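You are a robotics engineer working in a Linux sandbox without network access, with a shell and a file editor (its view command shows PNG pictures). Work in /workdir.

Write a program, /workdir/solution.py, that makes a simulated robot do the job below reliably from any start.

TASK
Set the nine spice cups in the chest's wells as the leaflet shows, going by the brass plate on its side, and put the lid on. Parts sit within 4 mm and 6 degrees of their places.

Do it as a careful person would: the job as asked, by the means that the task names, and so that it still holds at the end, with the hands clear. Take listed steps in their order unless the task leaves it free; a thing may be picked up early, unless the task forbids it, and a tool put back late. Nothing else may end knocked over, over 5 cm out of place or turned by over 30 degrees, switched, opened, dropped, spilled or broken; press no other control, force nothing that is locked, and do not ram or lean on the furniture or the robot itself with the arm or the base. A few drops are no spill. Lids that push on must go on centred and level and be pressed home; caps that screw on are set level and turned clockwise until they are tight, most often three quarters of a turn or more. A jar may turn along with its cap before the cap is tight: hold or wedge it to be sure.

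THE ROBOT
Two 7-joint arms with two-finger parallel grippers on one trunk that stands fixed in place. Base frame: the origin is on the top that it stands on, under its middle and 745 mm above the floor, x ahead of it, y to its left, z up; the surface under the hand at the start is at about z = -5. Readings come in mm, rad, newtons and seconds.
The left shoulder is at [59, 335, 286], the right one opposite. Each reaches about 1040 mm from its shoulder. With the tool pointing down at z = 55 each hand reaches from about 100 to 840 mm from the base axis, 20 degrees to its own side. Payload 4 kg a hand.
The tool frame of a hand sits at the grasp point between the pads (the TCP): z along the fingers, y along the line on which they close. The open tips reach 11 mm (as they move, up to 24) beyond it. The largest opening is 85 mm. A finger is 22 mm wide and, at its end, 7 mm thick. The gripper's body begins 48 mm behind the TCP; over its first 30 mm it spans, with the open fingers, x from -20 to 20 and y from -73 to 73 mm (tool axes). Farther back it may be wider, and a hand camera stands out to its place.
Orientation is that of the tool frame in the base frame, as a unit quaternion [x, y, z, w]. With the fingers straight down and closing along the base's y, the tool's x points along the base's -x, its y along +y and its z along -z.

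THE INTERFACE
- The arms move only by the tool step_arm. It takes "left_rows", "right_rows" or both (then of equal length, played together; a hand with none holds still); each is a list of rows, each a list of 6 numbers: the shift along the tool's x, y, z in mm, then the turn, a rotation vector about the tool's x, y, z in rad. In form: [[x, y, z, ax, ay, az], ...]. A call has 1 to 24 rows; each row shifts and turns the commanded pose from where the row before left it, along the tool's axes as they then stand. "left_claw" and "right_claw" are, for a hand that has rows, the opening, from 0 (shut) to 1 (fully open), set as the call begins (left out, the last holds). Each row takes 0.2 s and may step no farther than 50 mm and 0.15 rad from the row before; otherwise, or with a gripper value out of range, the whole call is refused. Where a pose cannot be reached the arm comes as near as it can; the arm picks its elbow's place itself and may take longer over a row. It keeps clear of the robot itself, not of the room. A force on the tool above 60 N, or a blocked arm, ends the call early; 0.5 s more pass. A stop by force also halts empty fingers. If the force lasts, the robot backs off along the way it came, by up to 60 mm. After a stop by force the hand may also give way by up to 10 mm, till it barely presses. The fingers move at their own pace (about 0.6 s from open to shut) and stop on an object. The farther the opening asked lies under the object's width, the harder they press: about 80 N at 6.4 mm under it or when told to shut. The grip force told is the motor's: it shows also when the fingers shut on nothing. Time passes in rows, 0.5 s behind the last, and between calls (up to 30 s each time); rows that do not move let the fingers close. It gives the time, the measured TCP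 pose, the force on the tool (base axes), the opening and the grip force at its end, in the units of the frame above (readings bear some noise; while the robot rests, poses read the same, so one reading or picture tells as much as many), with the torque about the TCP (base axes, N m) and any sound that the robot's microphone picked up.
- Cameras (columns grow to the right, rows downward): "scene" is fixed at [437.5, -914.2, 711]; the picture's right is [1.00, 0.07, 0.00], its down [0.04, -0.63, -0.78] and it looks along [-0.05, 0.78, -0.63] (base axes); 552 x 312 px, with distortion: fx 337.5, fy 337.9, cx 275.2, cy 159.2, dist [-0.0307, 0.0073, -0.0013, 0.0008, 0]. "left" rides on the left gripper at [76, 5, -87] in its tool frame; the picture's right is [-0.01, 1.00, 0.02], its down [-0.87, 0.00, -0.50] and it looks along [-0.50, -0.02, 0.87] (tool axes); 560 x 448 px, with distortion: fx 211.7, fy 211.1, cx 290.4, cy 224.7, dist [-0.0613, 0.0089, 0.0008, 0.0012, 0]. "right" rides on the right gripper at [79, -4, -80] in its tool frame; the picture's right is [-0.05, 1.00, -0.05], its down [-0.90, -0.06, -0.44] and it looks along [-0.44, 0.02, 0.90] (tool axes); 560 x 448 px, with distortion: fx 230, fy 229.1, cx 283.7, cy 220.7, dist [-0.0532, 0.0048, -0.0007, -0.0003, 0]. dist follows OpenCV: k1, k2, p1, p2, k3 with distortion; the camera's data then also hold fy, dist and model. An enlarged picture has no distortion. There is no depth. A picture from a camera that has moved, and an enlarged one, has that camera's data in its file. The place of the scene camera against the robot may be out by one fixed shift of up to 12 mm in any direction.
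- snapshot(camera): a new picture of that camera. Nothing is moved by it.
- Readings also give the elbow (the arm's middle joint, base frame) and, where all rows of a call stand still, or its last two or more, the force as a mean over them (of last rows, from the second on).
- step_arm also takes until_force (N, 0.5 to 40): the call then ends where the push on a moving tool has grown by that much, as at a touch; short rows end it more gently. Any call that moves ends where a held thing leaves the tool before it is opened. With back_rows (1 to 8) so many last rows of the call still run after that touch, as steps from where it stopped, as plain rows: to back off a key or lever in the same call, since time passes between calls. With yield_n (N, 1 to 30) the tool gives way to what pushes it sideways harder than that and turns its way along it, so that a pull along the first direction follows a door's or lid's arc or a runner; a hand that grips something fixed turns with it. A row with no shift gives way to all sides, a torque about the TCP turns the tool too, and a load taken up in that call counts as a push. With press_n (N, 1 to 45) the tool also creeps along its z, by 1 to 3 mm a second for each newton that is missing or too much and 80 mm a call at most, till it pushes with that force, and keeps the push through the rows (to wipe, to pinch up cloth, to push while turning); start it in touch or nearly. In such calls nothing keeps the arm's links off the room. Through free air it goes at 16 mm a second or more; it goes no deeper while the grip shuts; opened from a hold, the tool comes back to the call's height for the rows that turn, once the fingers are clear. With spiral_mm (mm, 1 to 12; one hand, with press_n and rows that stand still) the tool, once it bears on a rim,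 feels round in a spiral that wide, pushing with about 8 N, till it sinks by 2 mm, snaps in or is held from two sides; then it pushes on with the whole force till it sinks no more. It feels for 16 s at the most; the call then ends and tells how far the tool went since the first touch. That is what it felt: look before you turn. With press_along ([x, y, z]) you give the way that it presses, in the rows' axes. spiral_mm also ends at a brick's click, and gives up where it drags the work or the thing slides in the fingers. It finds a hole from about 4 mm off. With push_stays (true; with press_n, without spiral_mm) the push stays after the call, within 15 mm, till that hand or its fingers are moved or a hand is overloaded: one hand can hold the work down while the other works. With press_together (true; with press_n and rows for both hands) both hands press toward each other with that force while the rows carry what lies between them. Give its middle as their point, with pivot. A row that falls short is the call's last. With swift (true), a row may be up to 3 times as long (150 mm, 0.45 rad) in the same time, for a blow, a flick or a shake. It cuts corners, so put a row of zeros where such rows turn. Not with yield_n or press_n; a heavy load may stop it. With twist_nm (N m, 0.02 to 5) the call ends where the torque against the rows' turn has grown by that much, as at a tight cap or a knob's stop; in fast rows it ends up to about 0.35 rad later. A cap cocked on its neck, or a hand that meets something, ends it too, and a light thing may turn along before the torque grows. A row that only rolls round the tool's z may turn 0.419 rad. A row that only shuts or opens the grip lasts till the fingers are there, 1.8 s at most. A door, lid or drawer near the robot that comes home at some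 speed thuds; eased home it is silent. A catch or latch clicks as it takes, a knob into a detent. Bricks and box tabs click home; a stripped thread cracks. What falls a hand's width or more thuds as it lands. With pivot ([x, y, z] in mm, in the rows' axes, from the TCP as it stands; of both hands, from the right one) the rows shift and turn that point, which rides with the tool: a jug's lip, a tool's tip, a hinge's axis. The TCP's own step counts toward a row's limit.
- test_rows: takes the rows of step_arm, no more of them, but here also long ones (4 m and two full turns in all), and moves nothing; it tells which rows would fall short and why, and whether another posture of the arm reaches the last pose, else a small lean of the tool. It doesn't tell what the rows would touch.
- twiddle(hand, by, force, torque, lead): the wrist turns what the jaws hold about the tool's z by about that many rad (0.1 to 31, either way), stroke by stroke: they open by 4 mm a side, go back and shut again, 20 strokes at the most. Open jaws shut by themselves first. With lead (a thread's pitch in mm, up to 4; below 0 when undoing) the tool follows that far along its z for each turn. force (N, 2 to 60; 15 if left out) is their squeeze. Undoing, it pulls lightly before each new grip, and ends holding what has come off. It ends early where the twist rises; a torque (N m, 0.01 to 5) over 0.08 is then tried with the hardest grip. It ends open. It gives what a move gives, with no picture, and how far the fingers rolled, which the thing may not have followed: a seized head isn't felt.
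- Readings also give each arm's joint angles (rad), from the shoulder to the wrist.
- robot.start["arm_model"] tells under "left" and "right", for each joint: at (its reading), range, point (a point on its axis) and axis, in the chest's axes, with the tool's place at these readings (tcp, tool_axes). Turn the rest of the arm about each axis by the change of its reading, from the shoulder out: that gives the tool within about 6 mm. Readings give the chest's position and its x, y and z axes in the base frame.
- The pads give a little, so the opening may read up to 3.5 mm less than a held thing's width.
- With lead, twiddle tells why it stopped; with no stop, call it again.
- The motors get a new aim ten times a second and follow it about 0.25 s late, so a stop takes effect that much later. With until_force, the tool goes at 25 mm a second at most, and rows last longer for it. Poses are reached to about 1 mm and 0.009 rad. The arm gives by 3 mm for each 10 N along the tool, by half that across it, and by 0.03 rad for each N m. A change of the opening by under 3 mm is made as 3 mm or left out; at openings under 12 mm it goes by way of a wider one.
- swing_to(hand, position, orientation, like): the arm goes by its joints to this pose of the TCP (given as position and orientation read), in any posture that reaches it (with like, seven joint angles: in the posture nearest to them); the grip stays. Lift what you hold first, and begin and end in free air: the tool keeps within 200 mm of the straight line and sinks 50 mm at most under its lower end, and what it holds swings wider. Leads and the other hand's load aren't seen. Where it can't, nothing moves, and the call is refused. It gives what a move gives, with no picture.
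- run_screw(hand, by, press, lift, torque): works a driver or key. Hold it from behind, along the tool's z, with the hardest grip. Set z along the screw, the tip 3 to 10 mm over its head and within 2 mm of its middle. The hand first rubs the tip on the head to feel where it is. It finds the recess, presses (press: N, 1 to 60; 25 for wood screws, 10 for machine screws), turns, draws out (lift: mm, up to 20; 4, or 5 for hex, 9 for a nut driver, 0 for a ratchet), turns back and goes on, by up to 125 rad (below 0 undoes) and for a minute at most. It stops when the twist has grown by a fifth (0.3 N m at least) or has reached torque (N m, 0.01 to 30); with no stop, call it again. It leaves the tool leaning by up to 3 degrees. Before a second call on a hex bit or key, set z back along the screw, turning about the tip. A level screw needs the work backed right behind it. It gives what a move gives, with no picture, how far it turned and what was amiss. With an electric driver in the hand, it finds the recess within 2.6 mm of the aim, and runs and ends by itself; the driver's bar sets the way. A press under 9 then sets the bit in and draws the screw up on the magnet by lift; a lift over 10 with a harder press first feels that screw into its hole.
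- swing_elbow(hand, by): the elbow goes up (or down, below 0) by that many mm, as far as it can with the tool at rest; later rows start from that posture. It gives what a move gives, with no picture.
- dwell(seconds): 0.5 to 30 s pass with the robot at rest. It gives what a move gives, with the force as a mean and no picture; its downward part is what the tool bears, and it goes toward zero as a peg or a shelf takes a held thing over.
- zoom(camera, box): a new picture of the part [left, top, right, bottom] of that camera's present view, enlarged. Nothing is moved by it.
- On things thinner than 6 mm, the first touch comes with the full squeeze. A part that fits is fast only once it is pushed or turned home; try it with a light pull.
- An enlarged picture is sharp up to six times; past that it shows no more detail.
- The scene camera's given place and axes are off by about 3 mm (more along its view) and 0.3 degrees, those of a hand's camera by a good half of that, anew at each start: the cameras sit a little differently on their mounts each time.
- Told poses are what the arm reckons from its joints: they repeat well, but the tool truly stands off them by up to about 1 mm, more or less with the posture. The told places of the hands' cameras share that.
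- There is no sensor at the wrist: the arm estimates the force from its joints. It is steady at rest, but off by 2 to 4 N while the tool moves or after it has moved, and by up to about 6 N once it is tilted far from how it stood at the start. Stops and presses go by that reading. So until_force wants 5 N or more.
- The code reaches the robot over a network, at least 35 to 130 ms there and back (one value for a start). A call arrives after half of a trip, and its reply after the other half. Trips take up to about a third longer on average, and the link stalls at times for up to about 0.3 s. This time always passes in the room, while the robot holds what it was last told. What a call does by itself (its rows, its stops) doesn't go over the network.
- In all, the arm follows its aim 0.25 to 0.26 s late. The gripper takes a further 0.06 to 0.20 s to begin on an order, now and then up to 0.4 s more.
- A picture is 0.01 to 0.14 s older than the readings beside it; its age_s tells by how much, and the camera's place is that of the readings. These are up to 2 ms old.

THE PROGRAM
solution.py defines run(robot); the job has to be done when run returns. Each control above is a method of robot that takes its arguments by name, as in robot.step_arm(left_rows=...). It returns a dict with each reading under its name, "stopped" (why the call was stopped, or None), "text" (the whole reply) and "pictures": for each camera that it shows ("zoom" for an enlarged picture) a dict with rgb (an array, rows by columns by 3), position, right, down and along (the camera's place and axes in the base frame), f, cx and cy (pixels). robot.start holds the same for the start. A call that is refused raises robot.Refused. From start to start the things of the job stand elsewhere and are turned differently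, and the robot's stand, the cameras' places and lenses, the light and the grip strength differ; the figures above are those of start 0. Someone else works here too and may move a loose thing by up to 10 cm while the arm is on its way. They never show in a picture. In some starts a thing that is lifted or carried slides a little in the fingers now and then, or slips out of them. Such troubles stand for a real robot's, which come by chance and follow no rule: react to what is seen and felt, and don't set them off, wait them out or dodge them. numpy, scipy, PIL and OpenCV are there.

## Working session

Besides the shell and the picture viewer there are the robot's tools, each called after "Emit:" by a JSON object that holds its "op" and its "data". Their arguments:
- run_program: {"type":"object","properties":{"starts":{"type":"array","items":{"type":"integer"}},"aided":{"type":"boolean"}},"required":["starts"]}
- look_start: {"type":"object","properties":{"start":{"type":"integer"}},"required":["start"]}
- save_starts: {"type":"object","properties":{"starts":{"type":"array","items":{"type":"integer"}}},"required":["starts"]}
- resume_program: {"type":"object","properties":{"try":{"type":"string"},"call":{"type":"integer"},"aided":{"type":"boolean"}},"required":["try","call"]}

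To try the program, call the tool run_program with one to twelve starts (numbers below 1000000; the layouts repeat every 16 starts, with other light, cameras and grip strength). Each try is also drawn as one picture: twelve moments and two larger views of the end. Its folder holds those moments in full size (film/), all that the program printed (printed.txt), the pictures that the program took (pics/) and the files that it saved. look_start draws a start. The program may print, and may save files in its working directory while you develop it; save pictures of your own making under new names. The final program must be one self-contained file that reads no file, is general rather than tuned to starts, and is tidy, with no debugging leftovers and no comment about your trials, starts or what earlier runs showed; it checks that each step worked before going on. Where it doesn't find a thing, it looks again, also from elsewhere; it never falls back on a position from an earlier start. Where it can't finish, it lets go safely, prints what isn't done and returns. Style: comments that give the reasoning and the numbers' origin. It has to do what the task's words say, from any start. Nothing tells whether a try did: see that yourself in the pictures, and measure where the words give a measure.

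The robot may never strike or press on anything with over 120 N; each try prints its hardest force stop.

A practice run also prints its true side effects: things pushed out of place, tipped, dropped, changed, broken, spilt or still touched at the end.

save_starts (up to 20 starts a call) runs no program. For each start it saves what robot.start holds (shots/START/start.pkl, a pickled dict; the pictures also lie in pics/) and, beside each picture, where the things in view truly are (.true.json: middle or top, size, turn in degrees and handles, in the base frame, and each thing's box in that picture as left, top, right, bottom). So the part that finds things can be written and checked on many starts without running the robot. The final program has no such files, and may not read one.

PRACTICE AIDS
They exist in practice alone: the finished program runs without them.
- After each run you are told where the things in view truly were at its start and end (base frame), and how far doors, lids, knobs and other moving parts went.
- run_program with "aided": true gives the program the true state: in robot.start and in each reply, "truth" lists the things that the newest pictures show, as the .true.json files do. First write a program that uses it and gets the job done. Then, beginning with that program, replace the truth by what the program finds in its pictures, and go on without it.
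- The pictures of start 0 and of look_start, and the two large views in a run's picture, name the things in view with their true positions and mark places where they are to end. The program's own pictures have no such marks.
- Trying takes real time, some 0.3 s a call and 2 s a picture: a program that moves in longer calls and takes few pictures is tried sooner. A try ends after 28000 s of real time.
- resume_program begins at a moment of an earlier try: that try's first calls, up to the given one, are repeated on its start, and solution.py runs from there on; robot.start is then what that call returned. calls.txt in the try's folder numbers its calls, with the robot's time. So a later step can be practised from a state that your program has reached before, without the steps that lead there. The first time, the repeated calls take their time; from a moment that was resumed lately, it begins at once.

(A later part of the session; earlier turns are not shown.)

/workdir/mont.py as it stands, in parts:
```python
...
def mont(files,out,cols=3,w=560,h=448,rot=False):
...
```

View /workdir/tmp/a.png

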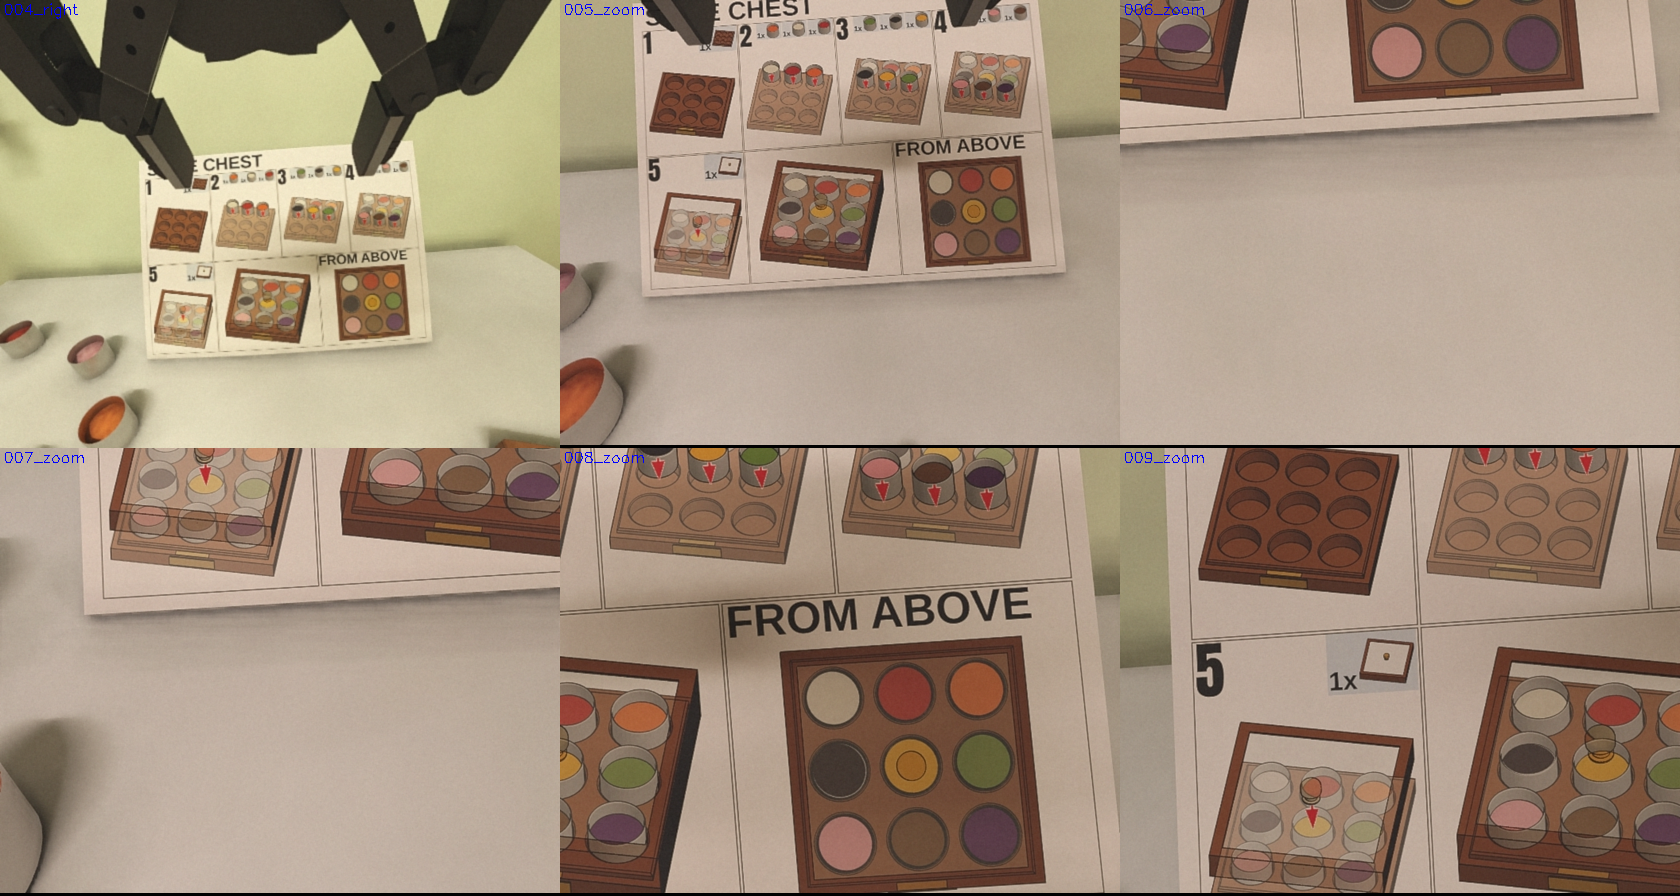

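View /workdir/tmp/b.png

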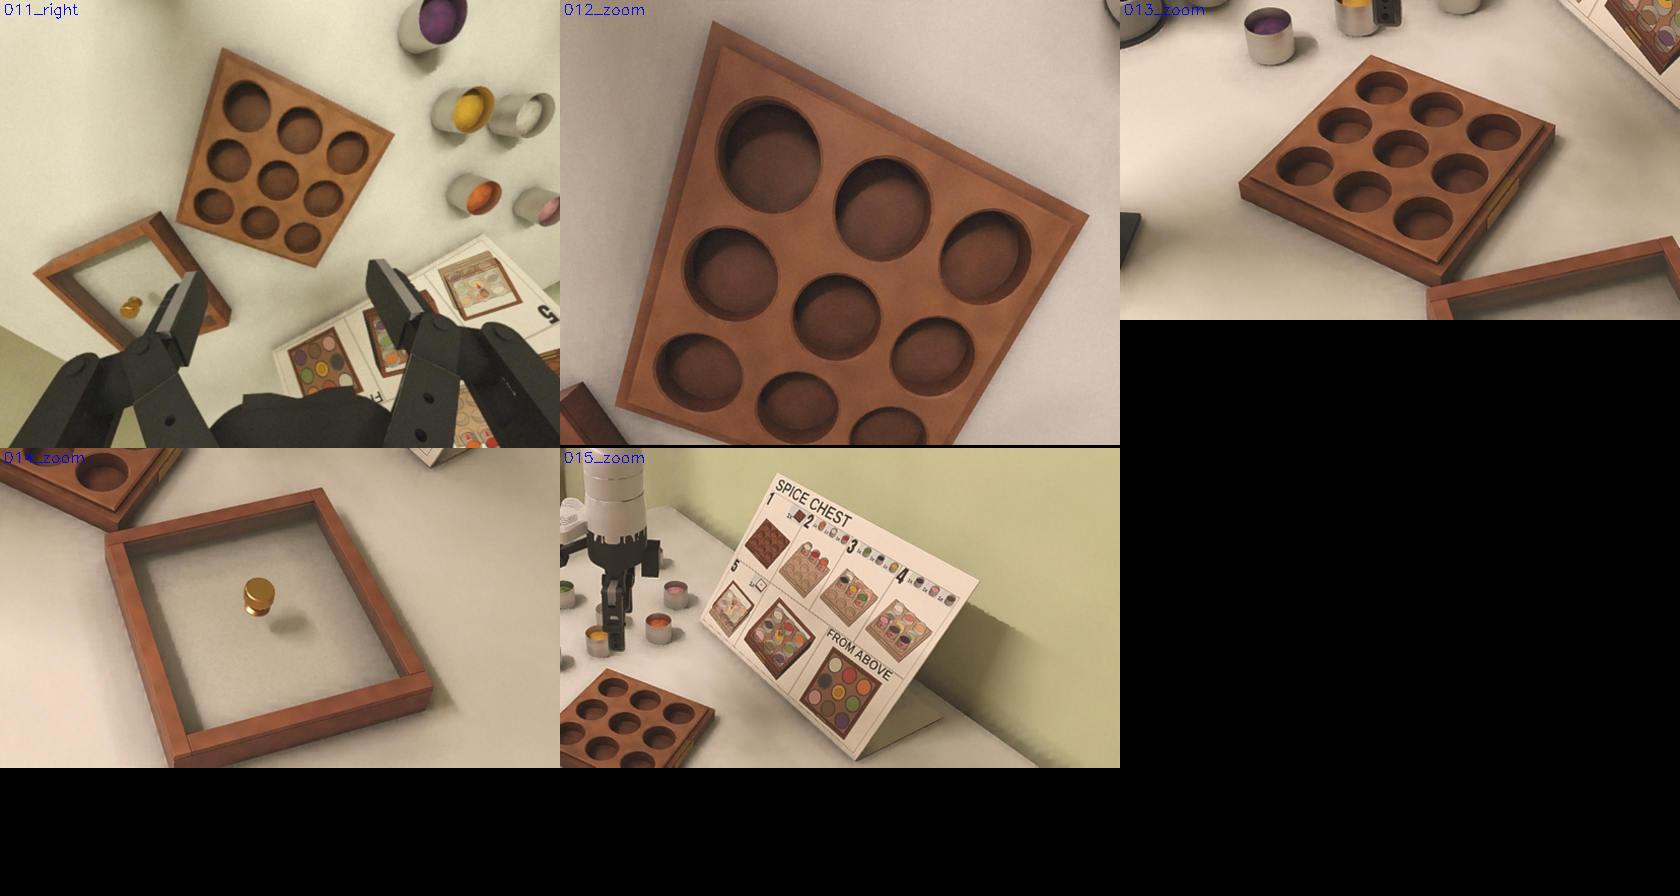

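```bash
cd /workdir && cat > solution.py <<'EOF'
import numpy as np, pickle, json, time, cv2
from scipy.spatial.transform import Rotation as Rot

def run(robot):
    st = {'r': robot.start}
    T = {t['name']: t for t in robot.start['truth']}
    log=[]
    def pose(h):
        r = st['r']
        return np.array(r[h+'_position']), Rot.from_quat(r[h+'_orientation']).as_matrix()
    def down(yaw, pitch=0):
        return Rot.from_euler('z',yaw).as_matrix()@Rot.from_euler('y',-pitch).as_matrix()@np.diag([-1.,1,-1])
    cur={h:np.r_[robot.start[h+'_position'],0,0] for h in ('left','right')}
    B={'left':np.array([60,330.]),'right':np.array([60,-330.])}
    def rows_to(h,g):
        a=cur[h]; g=np.array(g,float)
        n=int(max(np.linalg.norm(g[:3]-a[:3])/45, np.linalg.norm(g[3:]-a[3:])/0.13))+1
        p0,R0=pose(h); rows=[]
        for i in range(1,n+1):
            w=a+(g-a)*i/n; R=down(w[3],w[4])
            rows.append(list(R0.T@(w[:3]-p0))+list(Rot.from_matrix(R0.T@R).as_rotvec())); p0,R0=w[:3],R
        return rows
    def move(h, g):
        rows=rows_to(h,g); t=time.time()
        for i in range(0,len(rows),24):
            st['r']=robot.step_arm(**{h+'_rows':rows[i:i+24]})
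        cur[h]=np.array(g,float); r=st['r']
        print(h,np.round(g,2),r[h+'_position'],r[h+'_joint angles'],r[h+'_elbow'],r['stopped'],r['clock'],len(r.get('truth',[])),[l for l in r['text'].split('\n') if not l.startswith(('left_','right_','chest','clock'))])
    def snap(h,tag):
        p=robot.snapshot(camera=h)['pictures'][h]; log.append((tag,h,pose(h),p)); return p
    def zoom(h,tag,P,pts):
        d=np.array(pts)-P['position']; x=d@P['right']/(d@P['along']); y=d@P['down']/(d@P['along'])
        k=1+P['dist'][0]*(x*x+y*y)+P['dist'][1]*(x*x+y*y)**2
        u=P['f']*x*k+P['cx']; v=P['f']*y*k+P['cy']
        box=[int(max(0,u.min())),int(max(0,v.min())),int(min(559,u.max())),int(min(447,v.max()))]
        p=robot.zoom(camera=h,box=box)['pictures']['zoom']; p['box']=box; log.append((tag,h,pose(h),p)); return p
    def az(h,p): 
        d=np.array(p[:2])-B[h]; return np.arctan2(d[1],d[0])
    def unwrap(h,p,yaw):
        mid=az(h,p)+(np.pi if h=='left' else -np.pi)
        return mid+(yaw-mid+np.pi)%(2*np.pi)-np.pi
    for h in cur: move(h,np.r_[cur[h][:2],420,0,0])
    order=['left','right'] if cur['left'][1]+cur['right'][1]<0 else ['right','left']
    for h in order:
        s=1 if h=='left' else -1
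        t=time.time()
        try:
            r=robot.swing_to(hand=h,position=[380,s*230,430],orientation=[0,1,0,0],like=[0.3,0.2,0,1.3,0,1.6,2.8]); st['r']=r
            print('swing',r[h+'_position'],r[h+'_joint angles'],r[h+'_elbow'],r['clock'],r['text'][:60])
            cur[h]=np.array([380,s*230,430,0,0.])
        except robot.Refused as e:
            print('refused',e); move(h,[380,s*230,430,0,0])
    for h in cur: snap(h,'survey')
    for h in cur:
        s=1 if h=='left' else -1
        move(h,[300,s*200,430,0,-0.35]); snap(h,'survey')
    for rows in ([[0,0,0,0,0,2.0]],[[0,0,0,0,0,-2.0]],[[-900,0,0,0,0,0]],[[0,-400,0,0,0,0]],[[0,0,200,0,0,0],[250,-200,0,0,0,0]]):
        r=robot.test_rows(left_rows=rows); print(rows,{k:v for k,v in r.items() if k!='truth'})
    L=T['leaflet']; c=np.array(L['centre']); a=np.radians(L['yaw']+90)
    d=np.array([np.cos(a),np.sin(a),0])
    C=np.array(T['wooden spice chest']['centre'])
    h='right' if C[1]>-130 or C[1]<-200 else 'left'
    o='left' if h=='right' else 'right'
    move(o,[330,500 if o=='left' else -500,430,0.9 if o=='left' else -0.9,0])
    g=c-d*170; yaw=unwrap(h,g,a+(1.0 if h=='left' else -1.0))
    move(h,np.r_[g[:2],430,yaw,0]); move(h,np.r_[g[:2],330,yaw,0]); P=snap(h,'leaf')
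    e=np.array([d[1],-d[0],0]); w,dp,H=L['size']
    pt=lambda u,v: c+e*w*u+(d*dp+[0,0,H])*v
    g=c-d*60; yaw=unwrap(h,g,a+np.pi)
    move(h,np.r_[g[:2],380,yaw,0]);move(h,np.r_[g[:2],380,yaw,-0.7]); P=snap(h,'leaf')
    zoom(h,'leafz',P,[pt(u,v) for u in (-.5,.5) for v in (-.5,.5)])
    zoom(h,'leafzz',P,[pt(u,v) for u in (.1,.5) for v in (-.5,0)])
    move(h,np.r_[C[:2],380,yaw,0])
    mid=az(h,C)+(np.pi if h=='left' else -np.pi)
    for k in (-2.3,-0.8,0.8,2.3):
        move(h,np.r_[C[:2],200,mid+k,0]); P=snap(h,'chest')
        zoom(h,'chestz',P,[C+150*np.array([np.cos(t),np.sin(t),0]) for t in np.arange(0,6.3,.3)])
    move(h,np.r_[C[:2],380,mid,0])
    if h=='left': move(h,[330,500,430,3.5,0])
    h='right'; C=np.array(T['spice chest lid']['centre']); a=az(h,C); mid=a-np.pi
    g=B[h]+max(300,np.linalg.norm(C[:2]-B[h]))*np.array([np.cos(a),np.sin(a)])
    move(h,[400,-330,380,-np.pi,0])
    for k in (-1.2,0,1.2):
        move(h,np.r_[g,230,mid+k,0]); P=snap(h,'lid')
        zoom(h,'lidz',P,[C+155*np.array([np.cos(t),np.sin(t),0]) for t in np.arange(0,6.3,.3)])
    pickle.dump((T,log),open('log.pkl','wb'))
EOF
```

```text
(no output)
```

Emit:
{"op": "run_program", "data": {"starts": [17,20,27,39], "aided": true}}

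```text
start 17: the program crashed; ended at 27 s after 18 calls; force stops 0; side effects: none; picture: runs/003_start17/film.png
truly, at the start (base frame, mm): wooden spice chest middle [274.0, 234.0, 14.0], turned -75.0 degrees; yellow turmeric cup middle [89.0, 445.0, 21.0], turned -94.0 degrees; red chilli powder cup middle [380.0, 501.0, 21.0], turned 136.0 degrees; black mustard seed cup middle [333.0, 719.0, 21.0], turned -76.0 degrees; brown cumin cup middle [473.0, 609.0, 21.0], turned -128.0 degrees; white urad dal cup middle [226.0, 457.0, 21.0], turned -97.0 degrees; green cardamom cup middle [458.0, 518.0, 21.0], turned -86.0 degrees; orange masoor dal cup middle [452.0, 421.0, 21.0], turned -157.0 degrees; pink rock salt cup middle [330.0, 440.0, 21.0], turned -172.0 degrees; purple dried kokum cup middle [141.0, 629.0, 21.0], turned -128.0 degrees; spice chest lid middle [215.0, -106.0, 30.0], turned -54.0 degrees; leaflet middle [588.0, 226.0, 133.0], turned -96.0 degrees
truly, at the end (base frame, mm): wooden spice chest middle [274.0, 234.0, 14.0], turned -75.0 degrees; yellow turmeric cup middle [89.0, 445.0, 21.0], turned -94.0 degrees; red chilli powder cup middle [380.0, 501.0, 21.0], turned 136.0 degrees; black mustard seed cup middle [333.0, 719.0, 21.0], turned -76.0 degrees; brown cumin cup middle [473.0, 609.0, 21.0], turned -128.0 degrees; white urad dal cup middle [226.0, 457.0, 21.0], turned -97.0 degrees; green cardamom cup middle [458.0, 518.0, 21.0], turned -86.0 degrees; orange masoor dal cup middle [452.0, 421.0, 21.0], turned -157.0 degrees; pink rock salt cup middle [330.0, 440.0, 21.0], turned -172.0 degrees; purple dried kokum cup middle [141.0, 629.0, 21.0], turned -128.0 degrees; spice chest lid middle [215.0,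 -106.0, 30.0], turned -54.0 degrees; leaflet middle [588.0, 226.0, 133.0], turned -96.0 degrees
text': 'left hand would fall short: row 1 (row 1: joint 6 at its end (1 is at the shoulder); short by 633.0 mm and 0.017 rad; no clear posture reaches the last pose from here)', 'left hand would fall short': 'row 1 (row 1: joint 6 at its end (1 is at the shoulder); short by 633.0 mm and 0.017 rad; no clear posture reaches the last pose from here)', 'pictures': {}}
[[0, -400, 0, 0, 0, 0]] {'stopped': None, 'text': 'left hand would fall short: row 1 (row 1: joint 6 at its end (1 is at the shoulder); short by 98.0 mm and 0.017 rad; no clear posture reaches the last pose from here; it does with the tool turned by [-0.489, 0.0, 0.175] rad about the base axes)', 'left hand would fall short': 'row 1 (row 1: joint 6 at its end (1 is at the shoulder); short by 98.0 mm and 0.017 rad; no clear posture reaches the last pose from here; it does with the tool turned by [-0.489, 0.0, 0.175] rad about the base axes)', 'pictures': {}}
[[0, 0, 200, 0, 0, 0], [250, -200, 0, 0, 0, 0]] {'stopped': None, 'text': 'every row is in reach', 'every row is in reach': '', 'pictures': {}}
left [330.  500.  430.    0.9   0. ] [329.3, 499.4, 429.4] [-0.283, 0.007, 0.284, 1.461, 0.002, 1.676, 2.801] [63.1, 337.0, 706.9] None 23.8 11 ["left joints allow a turn about the tool's z of: [0.175, -5.76]"]
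right [418.93 243.77 430.    -1.1    0.  ] [392.0, 142.1, 428.4] [0.895, 0.782, -0.12, 0.286, 0.007, 2.053, 1.309] [248.8, -102.1, 584.9] None 26.6 12 ['right hand out of reach, approached as far as the arm can: row 9 (row 9: joint 6 at its end (1 is at the shoulder); short by 22.0 mm and 0.052 rad)', "right joints allow a turn about the tool's z of: [4.363, -1.745]"]
Traceback (most recent call last):
  File "solution.py", line 66, in run
    move(h,np.r_[g[:2],430,yaw,0]); move(h,np.r_[g[:2],330,yaw,0]); P=snap(h,'leaf')
                                    ~~~~^^^^^^^^^^^^^^^^^^^^^^^^^^
  File "solution.py", line 26, in move
    st['r']=robot.step_arm(**{h+'_rows':rows[i:i+24]})
            ~~~~~~~~~~~~~~^^^^^^^^^^^^^^^^^^^^^^^^^^^^
Refused: row 1 steps farther than a row can; nothing moved

start 20: the program ran to its end; ended at 56 s after 48 calls; force stops 0; side effects: none; picture: runs/003_start20/film.png
truly, at the start (base frame, mm): wooden spice chest middle [431.0, -120.0, 6.0], turned 95.0 degrees; yellow turmeric cup middle [357.0, 234.0, 13.0], turned -80.0 degrees; red chilli powder cup middle [163.0, 256.0, 13.0], turned 130.0 degrees; black mustard seed cup middle [344.0, 121.0, 13.0], turned 36.0 degrees; brown cumin cup middle [118.0, 72.0, 13.0], turned -122.0 degrees; white urad dal cup middle [587.0, 235.0, 13.0], turned -66.0 degrees; green cardamom cup middle [239.0, 158.0, 13.0], turned -56.0 degrees; orange masoor dal cup middle [239.0, -3.0, 13.0], turned -137.0 degrees; pink rock salt cup middle [492.0, 85.0, 13.0], turned -4.0 degrees; purple dried kokum cup middle [477.0, 204.0, 13.0], turned -72.0 degrees; spice chest lid middle [325.0, -394.0, 22.0], turned 2.0 degrees; leaflet middle [684.0, -92.0, 120.0], turned -78.0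 degrees
truly, at the end (base frame, mm): wooden spice chest middle [431.0, -120.0, 6.0], turned 95.0 degrees; yellow turmeric cup middle [357.0, 234.0, 13.0], turned -80.0 degrees; red chilli powder cup middle [163.0, 256.0, 13.0], turned 130.0 degrees; black mustard seed cup middle [344.0, 121.0, 13.0], turned 36.0 degrees; brown cumin cup middle [118.0, 72.0, 13.0], turned -122.0 degrees; white urad dal cup middle [587.0, 235.0, 13.0], turned -66.0 degrees; green cardamom cup middle [239.0, 158.0, 13.0], turned -56.0 degrees; orange masoor dal cup middle [239.0, -3.0, 13.0], turned -137.0 degrees; pink rock salt cup middle [492.0, 85.0, 13.0], turned -4.0 degrees; purple dried kokum cup middle [477.0, 204.0, 13.0], turned -72.0 degrees; spice chest lid middle [325.0, -394.0, 22.0], turned 2.0 degrees
2]"]
right [ 625.31 -104.47  380.     -2.93   -0.7 ] [624.9, -104.8, 380.3] [0.852, 0.276, 0.529, 1.56, -0.045, 0.656, -0.145] [142.0, -246.0, 690.0] None 23.4 12 ["right joints allow a turn about the tool's z of: [3.665, -4.014]"]
right [ 431.   -120.    380.     -2.93    0.  ] [430.6, -119.6, 379.9] [0.878, 0.271, 0.508, 1.333, -0.131, 1.559, -0.178] [138.8, -245.1, 690.0] None 25.5 12 ["right joints allow a turn about the tool's z of: [3.665, -3.316]"]
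right [ 431.   -120.    200.     -4.93    0.  ] [430.1, -119.9, 199.4] [1.103, 0.485, 0.866, 1.758, -0.414, 1.1, -1.89] [156.9, -154.9, 656.1] None 29.3 12 ["right joints allow a turn about the tool's z of: [1.92, -6.283]"]
right [ 431.   -120.    200.     -3.43    0.  ] [431.7, -120.2, 200.4] [0.867, 0.407, 0.494, 1.751, -0.216, 1.035, -0.574] [174.0, -205.0, 670.9] None 32.5 12 ["right joints allow a turn about the tool's z of: [3.316, -4.887]"]
right [ 431.   -120.    200.     -1.83    0.  ] [431.6, -119.8, 199.9] [0.6, 0.387, 0.119, 1.74, -0.047, 1.016, 0.846] [195.1, -243.9, 675.0] None 35.9 12 ["right joints allow a turn about the tool's z of: [4.887, -3.316]"]
right [ 4.31e+02 -1.20e+02  2.00e+02 -3.30e-01  0.00e+00] [430.7, -120.1, 200.4] [0.349, 0.398, -0.222, 1.737, 0.096, 1.014, 2.208] [213.9, -279.8, 674.0] None 39.2 12 ["right joints allow a turn about the tool's z of: [6.283, -1.92]"]
right [ 431.   -120.    380.     -2.63    0.  ] [431.2, -119.7, 379.6] [0.663, 0.269, 0.215, 1.312, -0.059, 1.567, 0.056] [152.9, -265.2, 691.0] None 43.6 12 ["right joints allow a turn about the tool's z of: [3.316, -3.142]"]
right [ 400.   -330.    380.     -3.14    0.  ] [401.7, -328.5, 381.0] [0.38, 0.061, 0.408, 1.562, -0.017, 1.525, 0.031] [87.9, -325.1, 705.9] None 45.9 11 ["right joints allow a turn about the tool's z of: [3.142, -2.967]"]
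right [ 351.62 -400.43  230.     -4.58    0.  ] [350.8, -400.8, 230.2] [0.257, 0.072, 0.538, 2.065, -0.044, 1.018, -1.138] [94.1, -328.0, 705.0] None 49.2 11 ["right joints allow a turn about the tool's z of: [1.92, -4.189]"]
right [ 351.62 -400.43  230.     -3.38    0.  ] [351.2, -400.9, 229.9] [0.169, 0.075, 0.44, 2.058, -0.033, 1.019, 0.049] [94.1, -329.8, 705.1] None 52.8 11 ["right joints allow a turn about the tool's z of: [3.142, -2.967]"]
right [ 351.62 -400.43  230.     -2.18    0.  ] [351.7, -400.0, 229.8] [0.082, 0.073, 0.351, 2.058, -0.035, 1.016, 1.25] [92.9, -333.2, 705.1] None 55.6 11 ["right joints allow a turn about the tool's z of: [4.363, -1.745]"]

start 27: the program ran to its end; ended at 64 s after 48 calls; force stops 0; side effects: none; picture: runs/003_start27/film.png
truly, at the start (base frame, mm): wooden spice chest middle [339.0, 172.0, 10.0], turned 65.0 degrees; yellow turmeric cup middle [710.0, 523.0, 16.0], turned 170.0 degrees; red chilli powder cup middle [545.0, 516.0, 16.0], turned -76.0 degrees; black mustard seed cup middle [276.0, 561.0, 16.0], turned -155.0 degrees; brown cumin cup middle [441.0, 487.0, 16.0], turned 48.0 degrees; white urad dal cup middle [418.0, 375.0, 16.0], turned 47.0 degrees; green cardamom cup middle [419.0, 611.0, 16.0], turned 3.0 degrees; orange masoor dal cup middle [300.0, 389.0, 16.0], turned -147.0 degrees; pink rock salt cup middle [510.0, 344.0, 16.0], turned -91.0 degrees; purple dried kokum cup middle [338.0, 534.0, 16.0], turned -137.0 degrees; spice chest lid middle [246.0, -133.0, 24.0], turned 50.0 degrees; leaflet middle [570.0, 43.0, 139.0], turned -105.0 degrees
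truly, at the end (base frame, mm): wooden spice chest middle [339.0, 172.0, 10.0], turned 65.0 degrees; yellow turmeric cup middle [710.0, 523.0, 16.0], turned 170.0 degrees; red chilli powder cup middle [545.0, 516.0, 16.0], turned -76.0 degrees; black mustard seed cup middle [276.0, 561.0, 16.0], turned -155.0 degrees; brown cumin cup middle [441.0, 487.0, 16.0], turned 48.0 degrees; white urad dal cup middle [418.0, 375.0, 16.0], turned 47.0 degrees; green cardamom cup middle [419.0, 611.0, 16.0], turned 3.0 degrees; orange masoor dal cup middle [300.0, 389.0, 16.0], turned -147.0 degrees; pink rock salt cup middle [510.0, 344.0, 16.0], turned -91.0 degrees; purple dried kokum cup middle [338.0, 534.0, 16.0], turned -137.0 degrees; spice chest lid middle [246.0, -133.0, 24.0], turned 50.0 degrees; leaflet middle [570.0, 43.0, 139.0], turned -105.0 degrees
joints allow a turn about the tool's z of: [2.269, -4.014]"]
right [512.04  58.53 380.    -3.4   -0.7 ] [512.6, 58.4, 380.4] [1.398, 0.536, 0.653, 1.216, 0.332, 1.18, -1.211] [103.9, -115.9, 645.0] None 35.8 12 ["right joints allow a turn about the tool's z of: [2.618, -4.538]"]
right [339.  172.  380.   -3.4   0. ] [338.4, 171.9, 380.3] [1.183, 0.702, 0.374, 0.623, -0.243, 1.845, -1.215] [169.0, -79.0, 606.1] None 37.7 12 ["right joints allow a turn about the tool's z of: [1.92, -4.538]"]
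right [339.   172.   200.    -4.38   0.  ] [338.5, 172.3, 198.5] [1.34, 0.752, 0.574, 1.185, -0.403, 1.314, -2.033] [132.0, -49.0, 590.9] None 39.9 12 ["right joints allow a turn about the tool's z of: [1.222, -5.76]"]
right [339.   172.   200.    -2.88   0.  ] [338.9, 172.6, 200.7] [1.182, 0.714, 0.232, 1.171, -0.15, 1.272, -0.693] [169.9, -76.2, 603.1] None 43.0 12 ["right joints allow a turn about the tool's z of: [2.793, -4.363]"]
right [339.   172.   200.    -1.28   0.  ] [339.3, 172.0, 199.5] [0.976, 0.724, -0.173, 1.157, 0.12, 1.274, 0.724] [220.1, -103.1, 602.0] None 46.3 12 ["right joints allow a turn about the tool's z of: [4.363, -2.793]"]
right [3.39e+02 1.72e+02 2.00e+02 2.20e-01 0.00e+00] [338.9, 171.9, 200.0] [0.81, 0.768, -0.518, 1.159, 0.361, 1.299, 2.061] [263.9, -124.1, 591.0] None 49.3 12 ["right joints allow a turn about the tool's z of: [5.76, -1.222]"]
right [339.   172.   380.    -2.08   0.  ] [338.4, 172.5, 380.0] [1.047, 0.705, -0.049, 0.6, 0.031, 1.84, -0.016] [200.9, -96.9, 607.1] None 53.6 12 ["right joints allow a turn about the tool's z of: [3.142, -3.316]"]
right [ 400.   -330.    380.     -3.14    0.  ] [400.6, -330.6, 380.8] [0.361, 0.051, 0.393, 1.574, -0.021, 1.513, 0.03] [84.0, -326.9, 706.0] None 56.7 11 ["right joints allow a turn about the tool's z of: [3.142, -2.967]"]
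right [ 265.95 -111.87  230.     -3.53    0.  ] [265.1, -111.9, 230.0] [0.77, 0.08, -0.049, 2.047, 0.009, 1.018, -1.208] [88.0, -310.9, 705.0] None 58.9 12 ["right joints allow a turn about the tool's z of: [1.92, -4.189]"]
right [ 265.95 -111.87  230.     -2.33    0.  ] [266.3, -112.0, 230.1] [0.677, 0.087, -0.14, 2.04, 0.014, 1.021, -0.005] [91.1, -311.9, 704.9] None 61.5 12 ["right joints allow a turn about the tool's z of: [2.967, -3.142]"]
right [ 265.95 -111.87  230.     -1.13    0.  ] [266.1, -112.1, 229.4] [0.586, 0.086, -0.232, 2.044, 0.016, 1.011, 1.189] [92.1, -314.9, 704.9] None 64.2 12 ["right joints allow a turn about the tool's z of: [4.189, -1.92]"]

start 39: the program ran to its end; ended at 53 s after 48 calls; force stops 0; side effects: none; picture: runs/003_start39/film.png
truly, at the start (base frame, mm): wooden spice chest middle [403.0, -72.0, 5.0], turned 169.0 degrees; yellow turmeric cup middle [575.0, 210.0, 12.0], turned 90.0 degrees; red chilli powder cup middle [543.0, 330.0, 12.0], turned -103.0 degrees; black mustard seed cup middle [499.0, 147.0, 12.0], turned 155.0 degrees; brown cumin cup middle [373.0, 237.0, 12.0], turned 17.0 degrees; white urad dal cup middle [362.0, 344.0, 12.0], turned -35.0 degrees; green cardamom cup middle [258.0, 206.0, 12.0], turned -98.0 degrees; orange masoor dal cup middle [202.0, 91.0, 12.0], turned -105.0 degrees; pink rock salt cup middle [327.0, 119.0, 12.0], turned -160.0 degrees; purple dried kokum cup middle [168.0, 208.0, 12.0], turned -89.0 degrees; spice chest lid middle [349.0, -359.0, 21.0], turned 10.0 degrees; leaflet middle [645.0, -152.0, 115.0], turned -89.0 degrees
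truly, at the end (base frame, mm): wooden spice chest middle [403.0, -72.0, 5.0], turned 169.0 degrees; yellow turmeric cup middle [575.0, 210.0, 12.0], turned 90.0 degrees; red chilli powder cup middle [543.0, 330.0, 12.0], turned -103.0 degrees; black mustard seed cup middle [499.0, 147.0, 12.0], turned 155.0 degrees; brown cumin cup middle [373.0, 237.0, 12.0], turned 17.0 degrees; white urad dal cup middle [362.0, 344.0, 12.0], turned -35.0 degrees; green cardamom cup middle [258.0, 206.0, 12.0], turned -98.0 degrees; orange masoor dal cup middle [202.0, 91.0, 12.0], turned -105.0 degrees; pink rock salt cup middle [327.0, 119.0, 12.0], turned -160.0 degrees; purple dried kokum cup middle [168.0, 208.0, 12.0], turned -89.0 degrees; spice chest lid middle [349.0, -359.0, 21.0], turned 10.0 degrees; leaflet middle [645.0, -152.0, 115.0], turned -89.0 degrees
s allow a turn about the tool's z of: [3.142, -3.491]"]
right [ 585.01 -153.05  380.     -3.12   -0.7 ] [584.7, -153.5, 379.7] [0.927, 0.161, 0.524, 1.702, 0.298, 0.67, -0.585] [107.1, -276.8, 701.0] None 22.7 12 ["right joints allow a turn about the tool's z of: [3.665, -3.84]"]
right [403.   -72.   380.    -3.12   0.  ] [403.5, -71.2, 380.2] [0.946, 0.279, 0.428, 1.312, -0.113, 1.569, -0.517] [133.9, -237.0, 689.0] None 24.7 12 ["right joints allow a turn about the tool's z of: [3.316, -3.84]"]
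right [403.  -72.  200.   -4.8   0. ] [401.3, -72.2, 200.8] [1.148, 0.452, 0.723, 1.745, -0.333, 1.077, -1.974] [143.0, -162.2, 662.9] None 27.9 12 ["right joints allow a turn about the tool's z of: [1.92, -6.283]"]
right [403.  -72.  200.   -3.3   0. ] [404.0, -71.1, 199.9] [0.869, 0.403, 0.325, 1.731, -0.154, 1.033, -0.639] [172.1, -205.9, 672.0] None 31.0 12 ["right joints allow a turn about the tool's z of: [3.316, -4.887]"]
right [403.  -72.  200.   -1.7   0. ] [402.7, -72.5, 200.0] [0.62, 0.396, -0.033, 1.726, 0.019, 1.023, 0.782] [195.1, -240.2, 674.0] None 34.4 12 ["right joints allow a turn about the tool's z of: [4.887, -3.316]"]
right [ 4.03e+02 -7.20e+01  2.00e+02 -2.00e-01  0.00e+00] [403.1, -72.5, 200.0] [0.375, 0.422, -0.37, 1.723, 0.173, 1.025, 2.138] [219.9, -273.1, 670.9] None 37.5 12 ["right joints allow a turn about the tool's z of: [6.283, -1.92]"]
right [403.  -72.  380.   -2.5   0. ] [403.2, -70.9, 379.8] [0.663, 0.278, 0.024, 1.297, -0.002, 1.567, 0.005] [154.1, -263.0, 690.2] None 41.8 12 ["right joints allow a turn about the tool's z of: [3.316, -3.142]"]
right [ 400.   -330.    380.     -3.14    0.  ] [399.4, -329.1, 380.4] [0.276, 0.056, 0.297, 1.569, -0.016, 1.522, 0.019] [85.9, -329.0, 706.0] None 44.3 12 ["right joints allow a turn about the tool's z of: [2.967, -2.967]"]
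right [ 358.5  -359.95  230.     -4.44    0.  ] [358.6, -360.4, 230.4] [0.236, 0.07, 0.368, 2.059, -0.03, 1.014, -1.155] [92.1, -328.0, 705.1] None 47.1 12 ["right joints allow a turn about the tool's z of: [1.92, -4.189]"]
right [ 358.5  -359.95  230.     -3.24    0.  ] [359.0, -359.4, 229.7] [0.155, 0.077, 0.279, 2.053, -0.026, 1.019, 0.042] [94.9, -330.1, 705.1] None 49.8 12 ["right joints allow a turn about the tool's z of: [3.142, -2.967]"]
right [ 358.5  -359.95  230.     -2.04    0.  ] [357.9, -361.1, 229.9] [0.08, 0.07, 0.201, 2.059, -0.017, 1.009, 1.229] [91.1, -333.1, 706.0] None 53.3 12 ["right joints allow a turn about the tool's z of: [4.363, -1.745]"]
```

```bash
cd /workdir && head -12 runs/003_start20/printed.txt | cut -c1-330; grep -E "swing|refused" runs/003*/printed.txt | cut -c1-170; python3 -c "
import pickle,mont
ims=[]
for s in (20,27,39):
    T,log=pickle.load(open(f'runs/003_start{s}/log.pkl','rb'))
    ims+=[p['rgb'][::-1,::-1,::-1].copy() if i==4 else p['rgb'][:,:,::-1].copy() for i,(t,h,ps,p) in enumerate(log) if i in (4,6,7)]
mont.mont(ims,'tmp/a.png',3)
"
```

```text
left [432.2 156.9 420.    0.    0. ] [432.0, 157.0, 420.1] [0.012, 0.286, -0.611, 1.211, 0.162, 1.691, 2.559] [175.1, 334.9, 691.0] None 1.0 12 ["left joints allow a turn about the tool's z of: [0.524, -5.76]"]
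right [ 471.4 -270.9  420.     0.     0. ] [471.8, -271.6, 419.7] [-0.579, 0.499, -1.312, 1.185, 0.494, 1.787, 2.559] [219.0, -446.0, 658.0] None 2.0 12 ["right joints allow a turn about the tool's z of: [6.109, -0.698]"]
swing [379.9, 229.5, 430.2] [0.143, 0.058, -0.173, 1.407, 0.014, 1.676, 2.826] [84.0, 332.2, 706.1] 4.0 clock: 4.0
left_position: [379.9, 229.5, 430.2]
left_orienta
swing [380.4, -230.6, 430.1] [0.099, 0.065, -0.215, 1.4, 0.014, 1.682, 2.826] [85.9, -333.1, 705.9] 7.7 clock: 7.7
left_position: [379.8, 229.6, 430.3]
left_orienta
left [ 3.0e+02  2.0e+02  4.3e+02  0.0e+00 -3.5e-01] [300.3, 200.1, 430.5] [0.18, 0.14, -0.209, 1.375, -0.113, 1.95, 2.731] [117.0, 324.8, 702.9] None 9.2 11 ["left joints allow a turn about the tool's z of: [0.349, -5.934]"]
right [ 3.0e+02 -2.0e+02  4.3e+02  0.0e+00 -3.5e-01] [299.0, -199.7, 430.1] [0.218, 0.131, -0.171, 1.382, -0.112, 1.944, 2.728] [114.1, -324.0, 703.0] None 10.4 11 ["right joints allow a turn about the tool's z of: [5.934, -0.349]"]
[[0, 0, 0, 0, 0, 2.0]] {'stopped': None, 'text': 'left hand would fall short: row 1 (row 1: joint 6, 7 at its end (1 is at the shoulder); short by 3.0 mm and 0.733 rad; another posture of the arm reaches the last pose)', 'left hand would fall short': 'row 1 (row 1: joint 6, 7 at its end (1 is at the shoulder); short by 3.0 mm an
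[[0, 0, 0, 0, 0, -2.0]] {'stopped': None, 'text': 'every row is in reach', 'every row is in reach': '', 'pictures': {}}
runs/003_start17/printed.txt:swing [379.8, -230.3, 429.7] [0.241, 0.052, -0.058, 1.412, -0.002, 1.674, 2.843] [81.9, -330.0, 705.8] 4.9 clock: 4.9
runs/003_start17/printed.txt:swing [380.1, 229.3, 430.3] [0.094, 0.063, -0.222, 1.401, 0.01, 1.681, 2.827] [86.0, 333.0, 706.1] 18.7 clock: 18.7
runs/003_start17/printed.txt:    raise Refused(got["refused"])
runs/003_start20/printed.txt:swing [379.9, 229.5, 430.2] [0.143, 0.058, -0.173, 1.407, 0.014, 1.676, 2.826] [84.0, 332.2, 706.1] 4.0 clock: 4.0
runs/003_start20/printed.txt:swing [380.4, -230.6, 430.1] [0.099, 0.065, -0.215, 1.4, 0.014, 1.682, 2.826] [85.9, -333.1, 705.9] 7.7 clock: 7.7
runs/003_start27/printed.txt:swing [379.6, -230.9, 430.4] [0.202, 0.054, -0.099, 1.408, 0.003, 1.677, 2.84] [83.0, -331.0, 706.1] 5.0 clock: 5.0
runs/003_start27/printed.txt:swing [379.3, 230.0, 429.6] [0.031, 0.063, -0.288, 1.405, 0.014, 1.676, 2.826] [85.0, 334.8, 705.8] 20.8 clock: 20.8
runs/003_start39/printed.txt:swing [379.7, -230.0, 430.1] [0.159, 0.056, -0.152, 1.408, 0.01, 1.674, 2.833] [83.0, -332.0, 706.0] 4.6 clock: 4.6
runs/003_start39/printed.txt:swing [379.8, 229.8, 429.8] [0.12, 0.063, -0.199, 1.401, 0.016, 1.681, 2.827] [86.1, 332.0, 705.9] 7.4 clock: 7.4
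```

View /workdir/tmp/a.png

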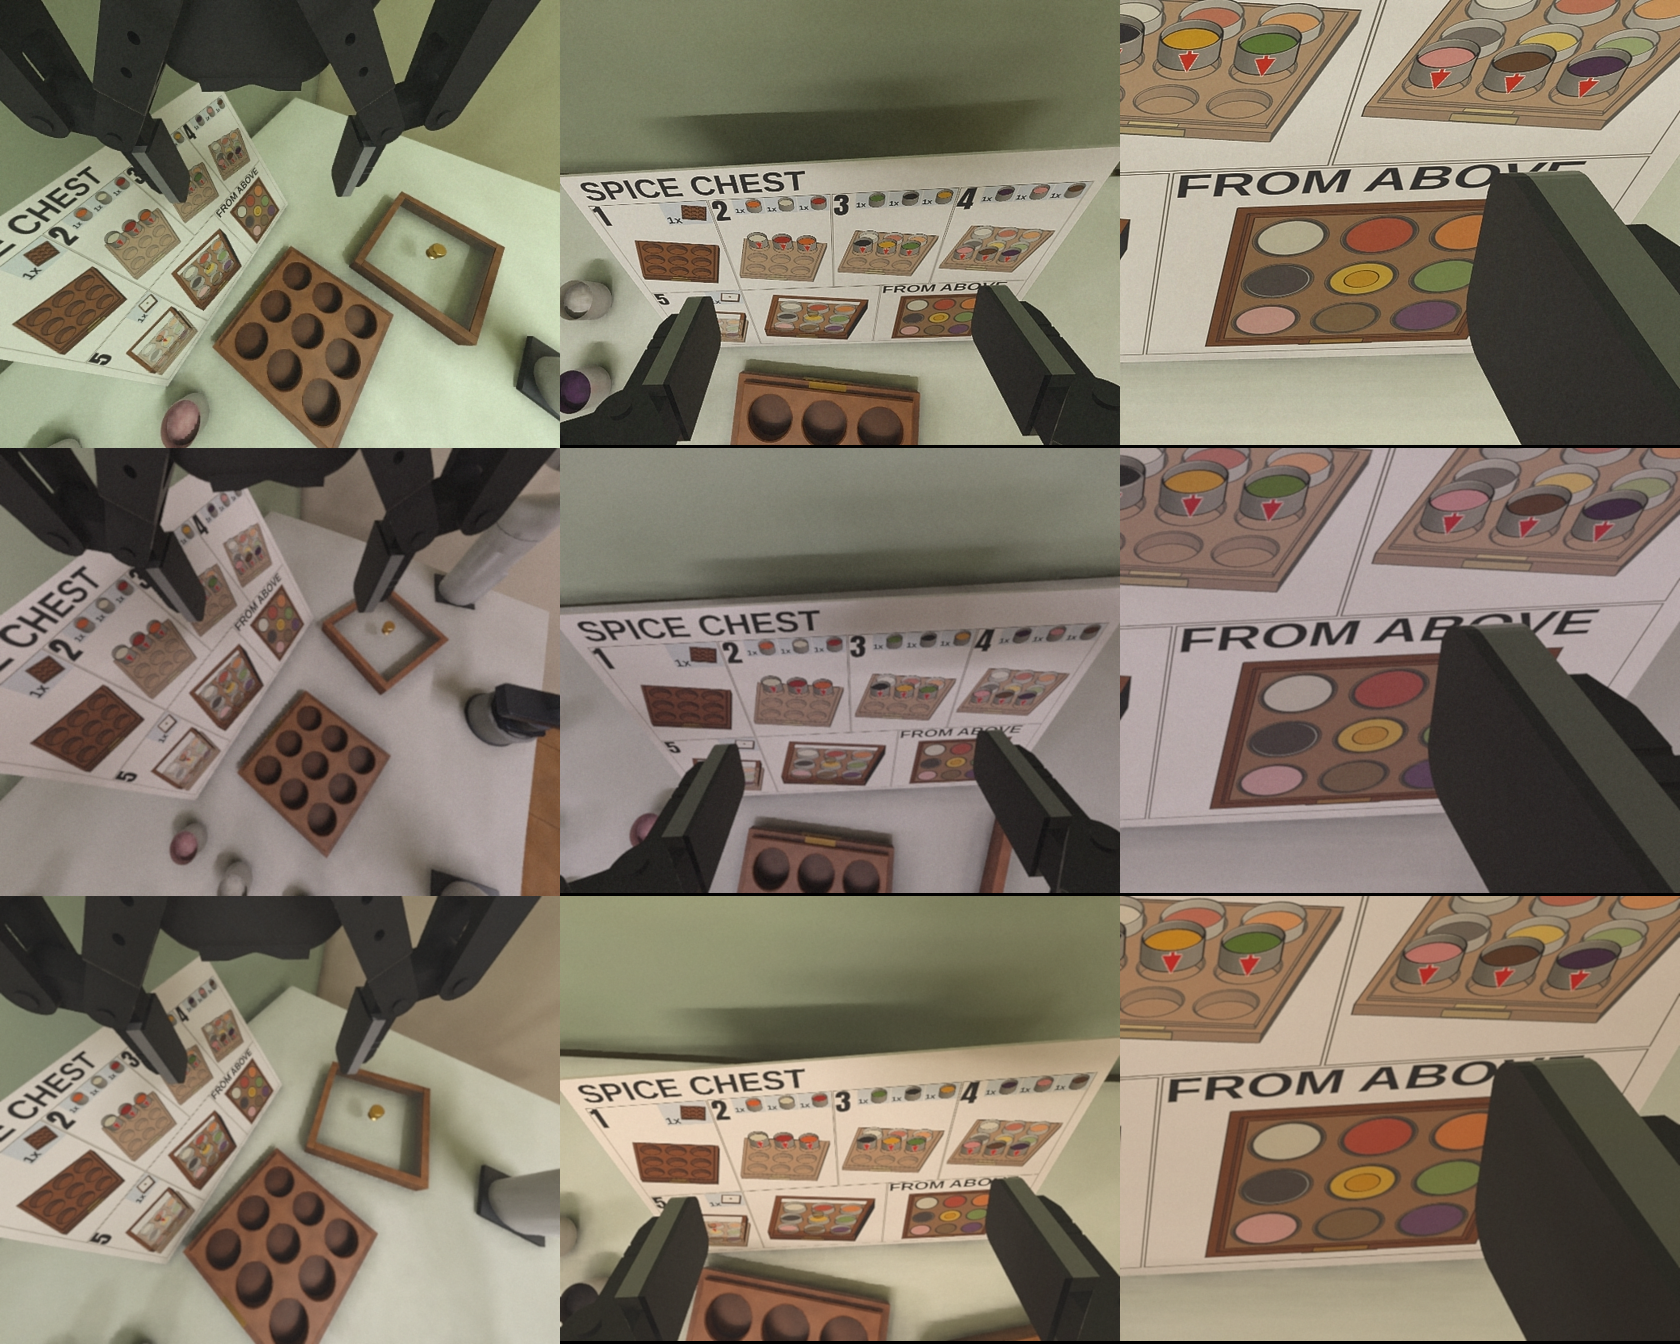

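```bash
cd /workdir && python3 -c "
import pickle,mont
ims=[]
T,log=pickle.load(open(f'runs/003_start20/log.pkl','rb'))
print([(i,l[0]) for i,l in enumerate(log)])
ims+=[p['rgb'][:,:,::-1].copy() for i,(t,h,ps,p) in enumerate(log) if i in (0,2,3,9,11,13,17,19,21)]
mont.mont(ims,'tmp/a.png',3)
for t,h,ps,p in log:
    if 'box' in p: print(p['box'],p['f'],p['cx'],p['cy'],p['rgb'].shape)
print({k:v for k,v in log[-2][3].items() if k!='rgb'})
"
```

```text
[(0, 'survey'), (1, 'survey'), (2, 'survey'), (3, 'survey'), (4, 'leaf'), (5, 'leaf'), (6, 'leafz'), (7, 'leafzz'), (8, 'chest'), (9, 'chestz'), (10, 'chest'), (11, 'chestz'), (12, 'chest'), (13, 'chestz'), (14, 'chest'), (15, 'chestz'), (16, 'lid'), (17, 'lidz'), (18, 'lid'), (19, 'lidz'), (20, 'lid'), (21, 'lidz')]
[138, 138, 453, 281] 364.2 247.5 249.0 (445, 560, 3)
[310, 228, 406, 279] 1195.1 -189.6 52.7 (445, 560, 3)
[176, 29, 403, 261] 392.6 256.6 375.0 (445, 560, 3)
[178, 30, 404, 261] 394.2 253.6 374.8 (445, 560, 3)
[177, 27, 405, 261] 389.2 254.0 375.7 (445, 560, 3)
[177, 29, 405, 261] 392.6 253.8 375.0 (445, 560, 3)
[199, 37, 422, 262] 404.8 214.4 371.0 (445, 560, 3)
[185, 58, 399, 269] 431.9 248.9 351.3 (445, 560, 3)
[164, 42, 382, 264] 410.2 288.6 365.9 (445, 560, 3)
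{'position': array([ 393.1, -330.8,  312.1]), 'right': array([ 0.7822, -0.6225, -0.0256]), 'down': array([-0.5334, -0.6904,  0.4887]), 'along': array([-0.322 , -0.3687, -0.872 ]), 'f': 206.0, 'cx': 277.3, 'cy': 224.3, 'fy': 205.7, 'dist': array([-0.0113,  0.0055,  0.0003,  0.0001,  0.    ]), 'model': 'radial', 'age_s': 0.029}
```

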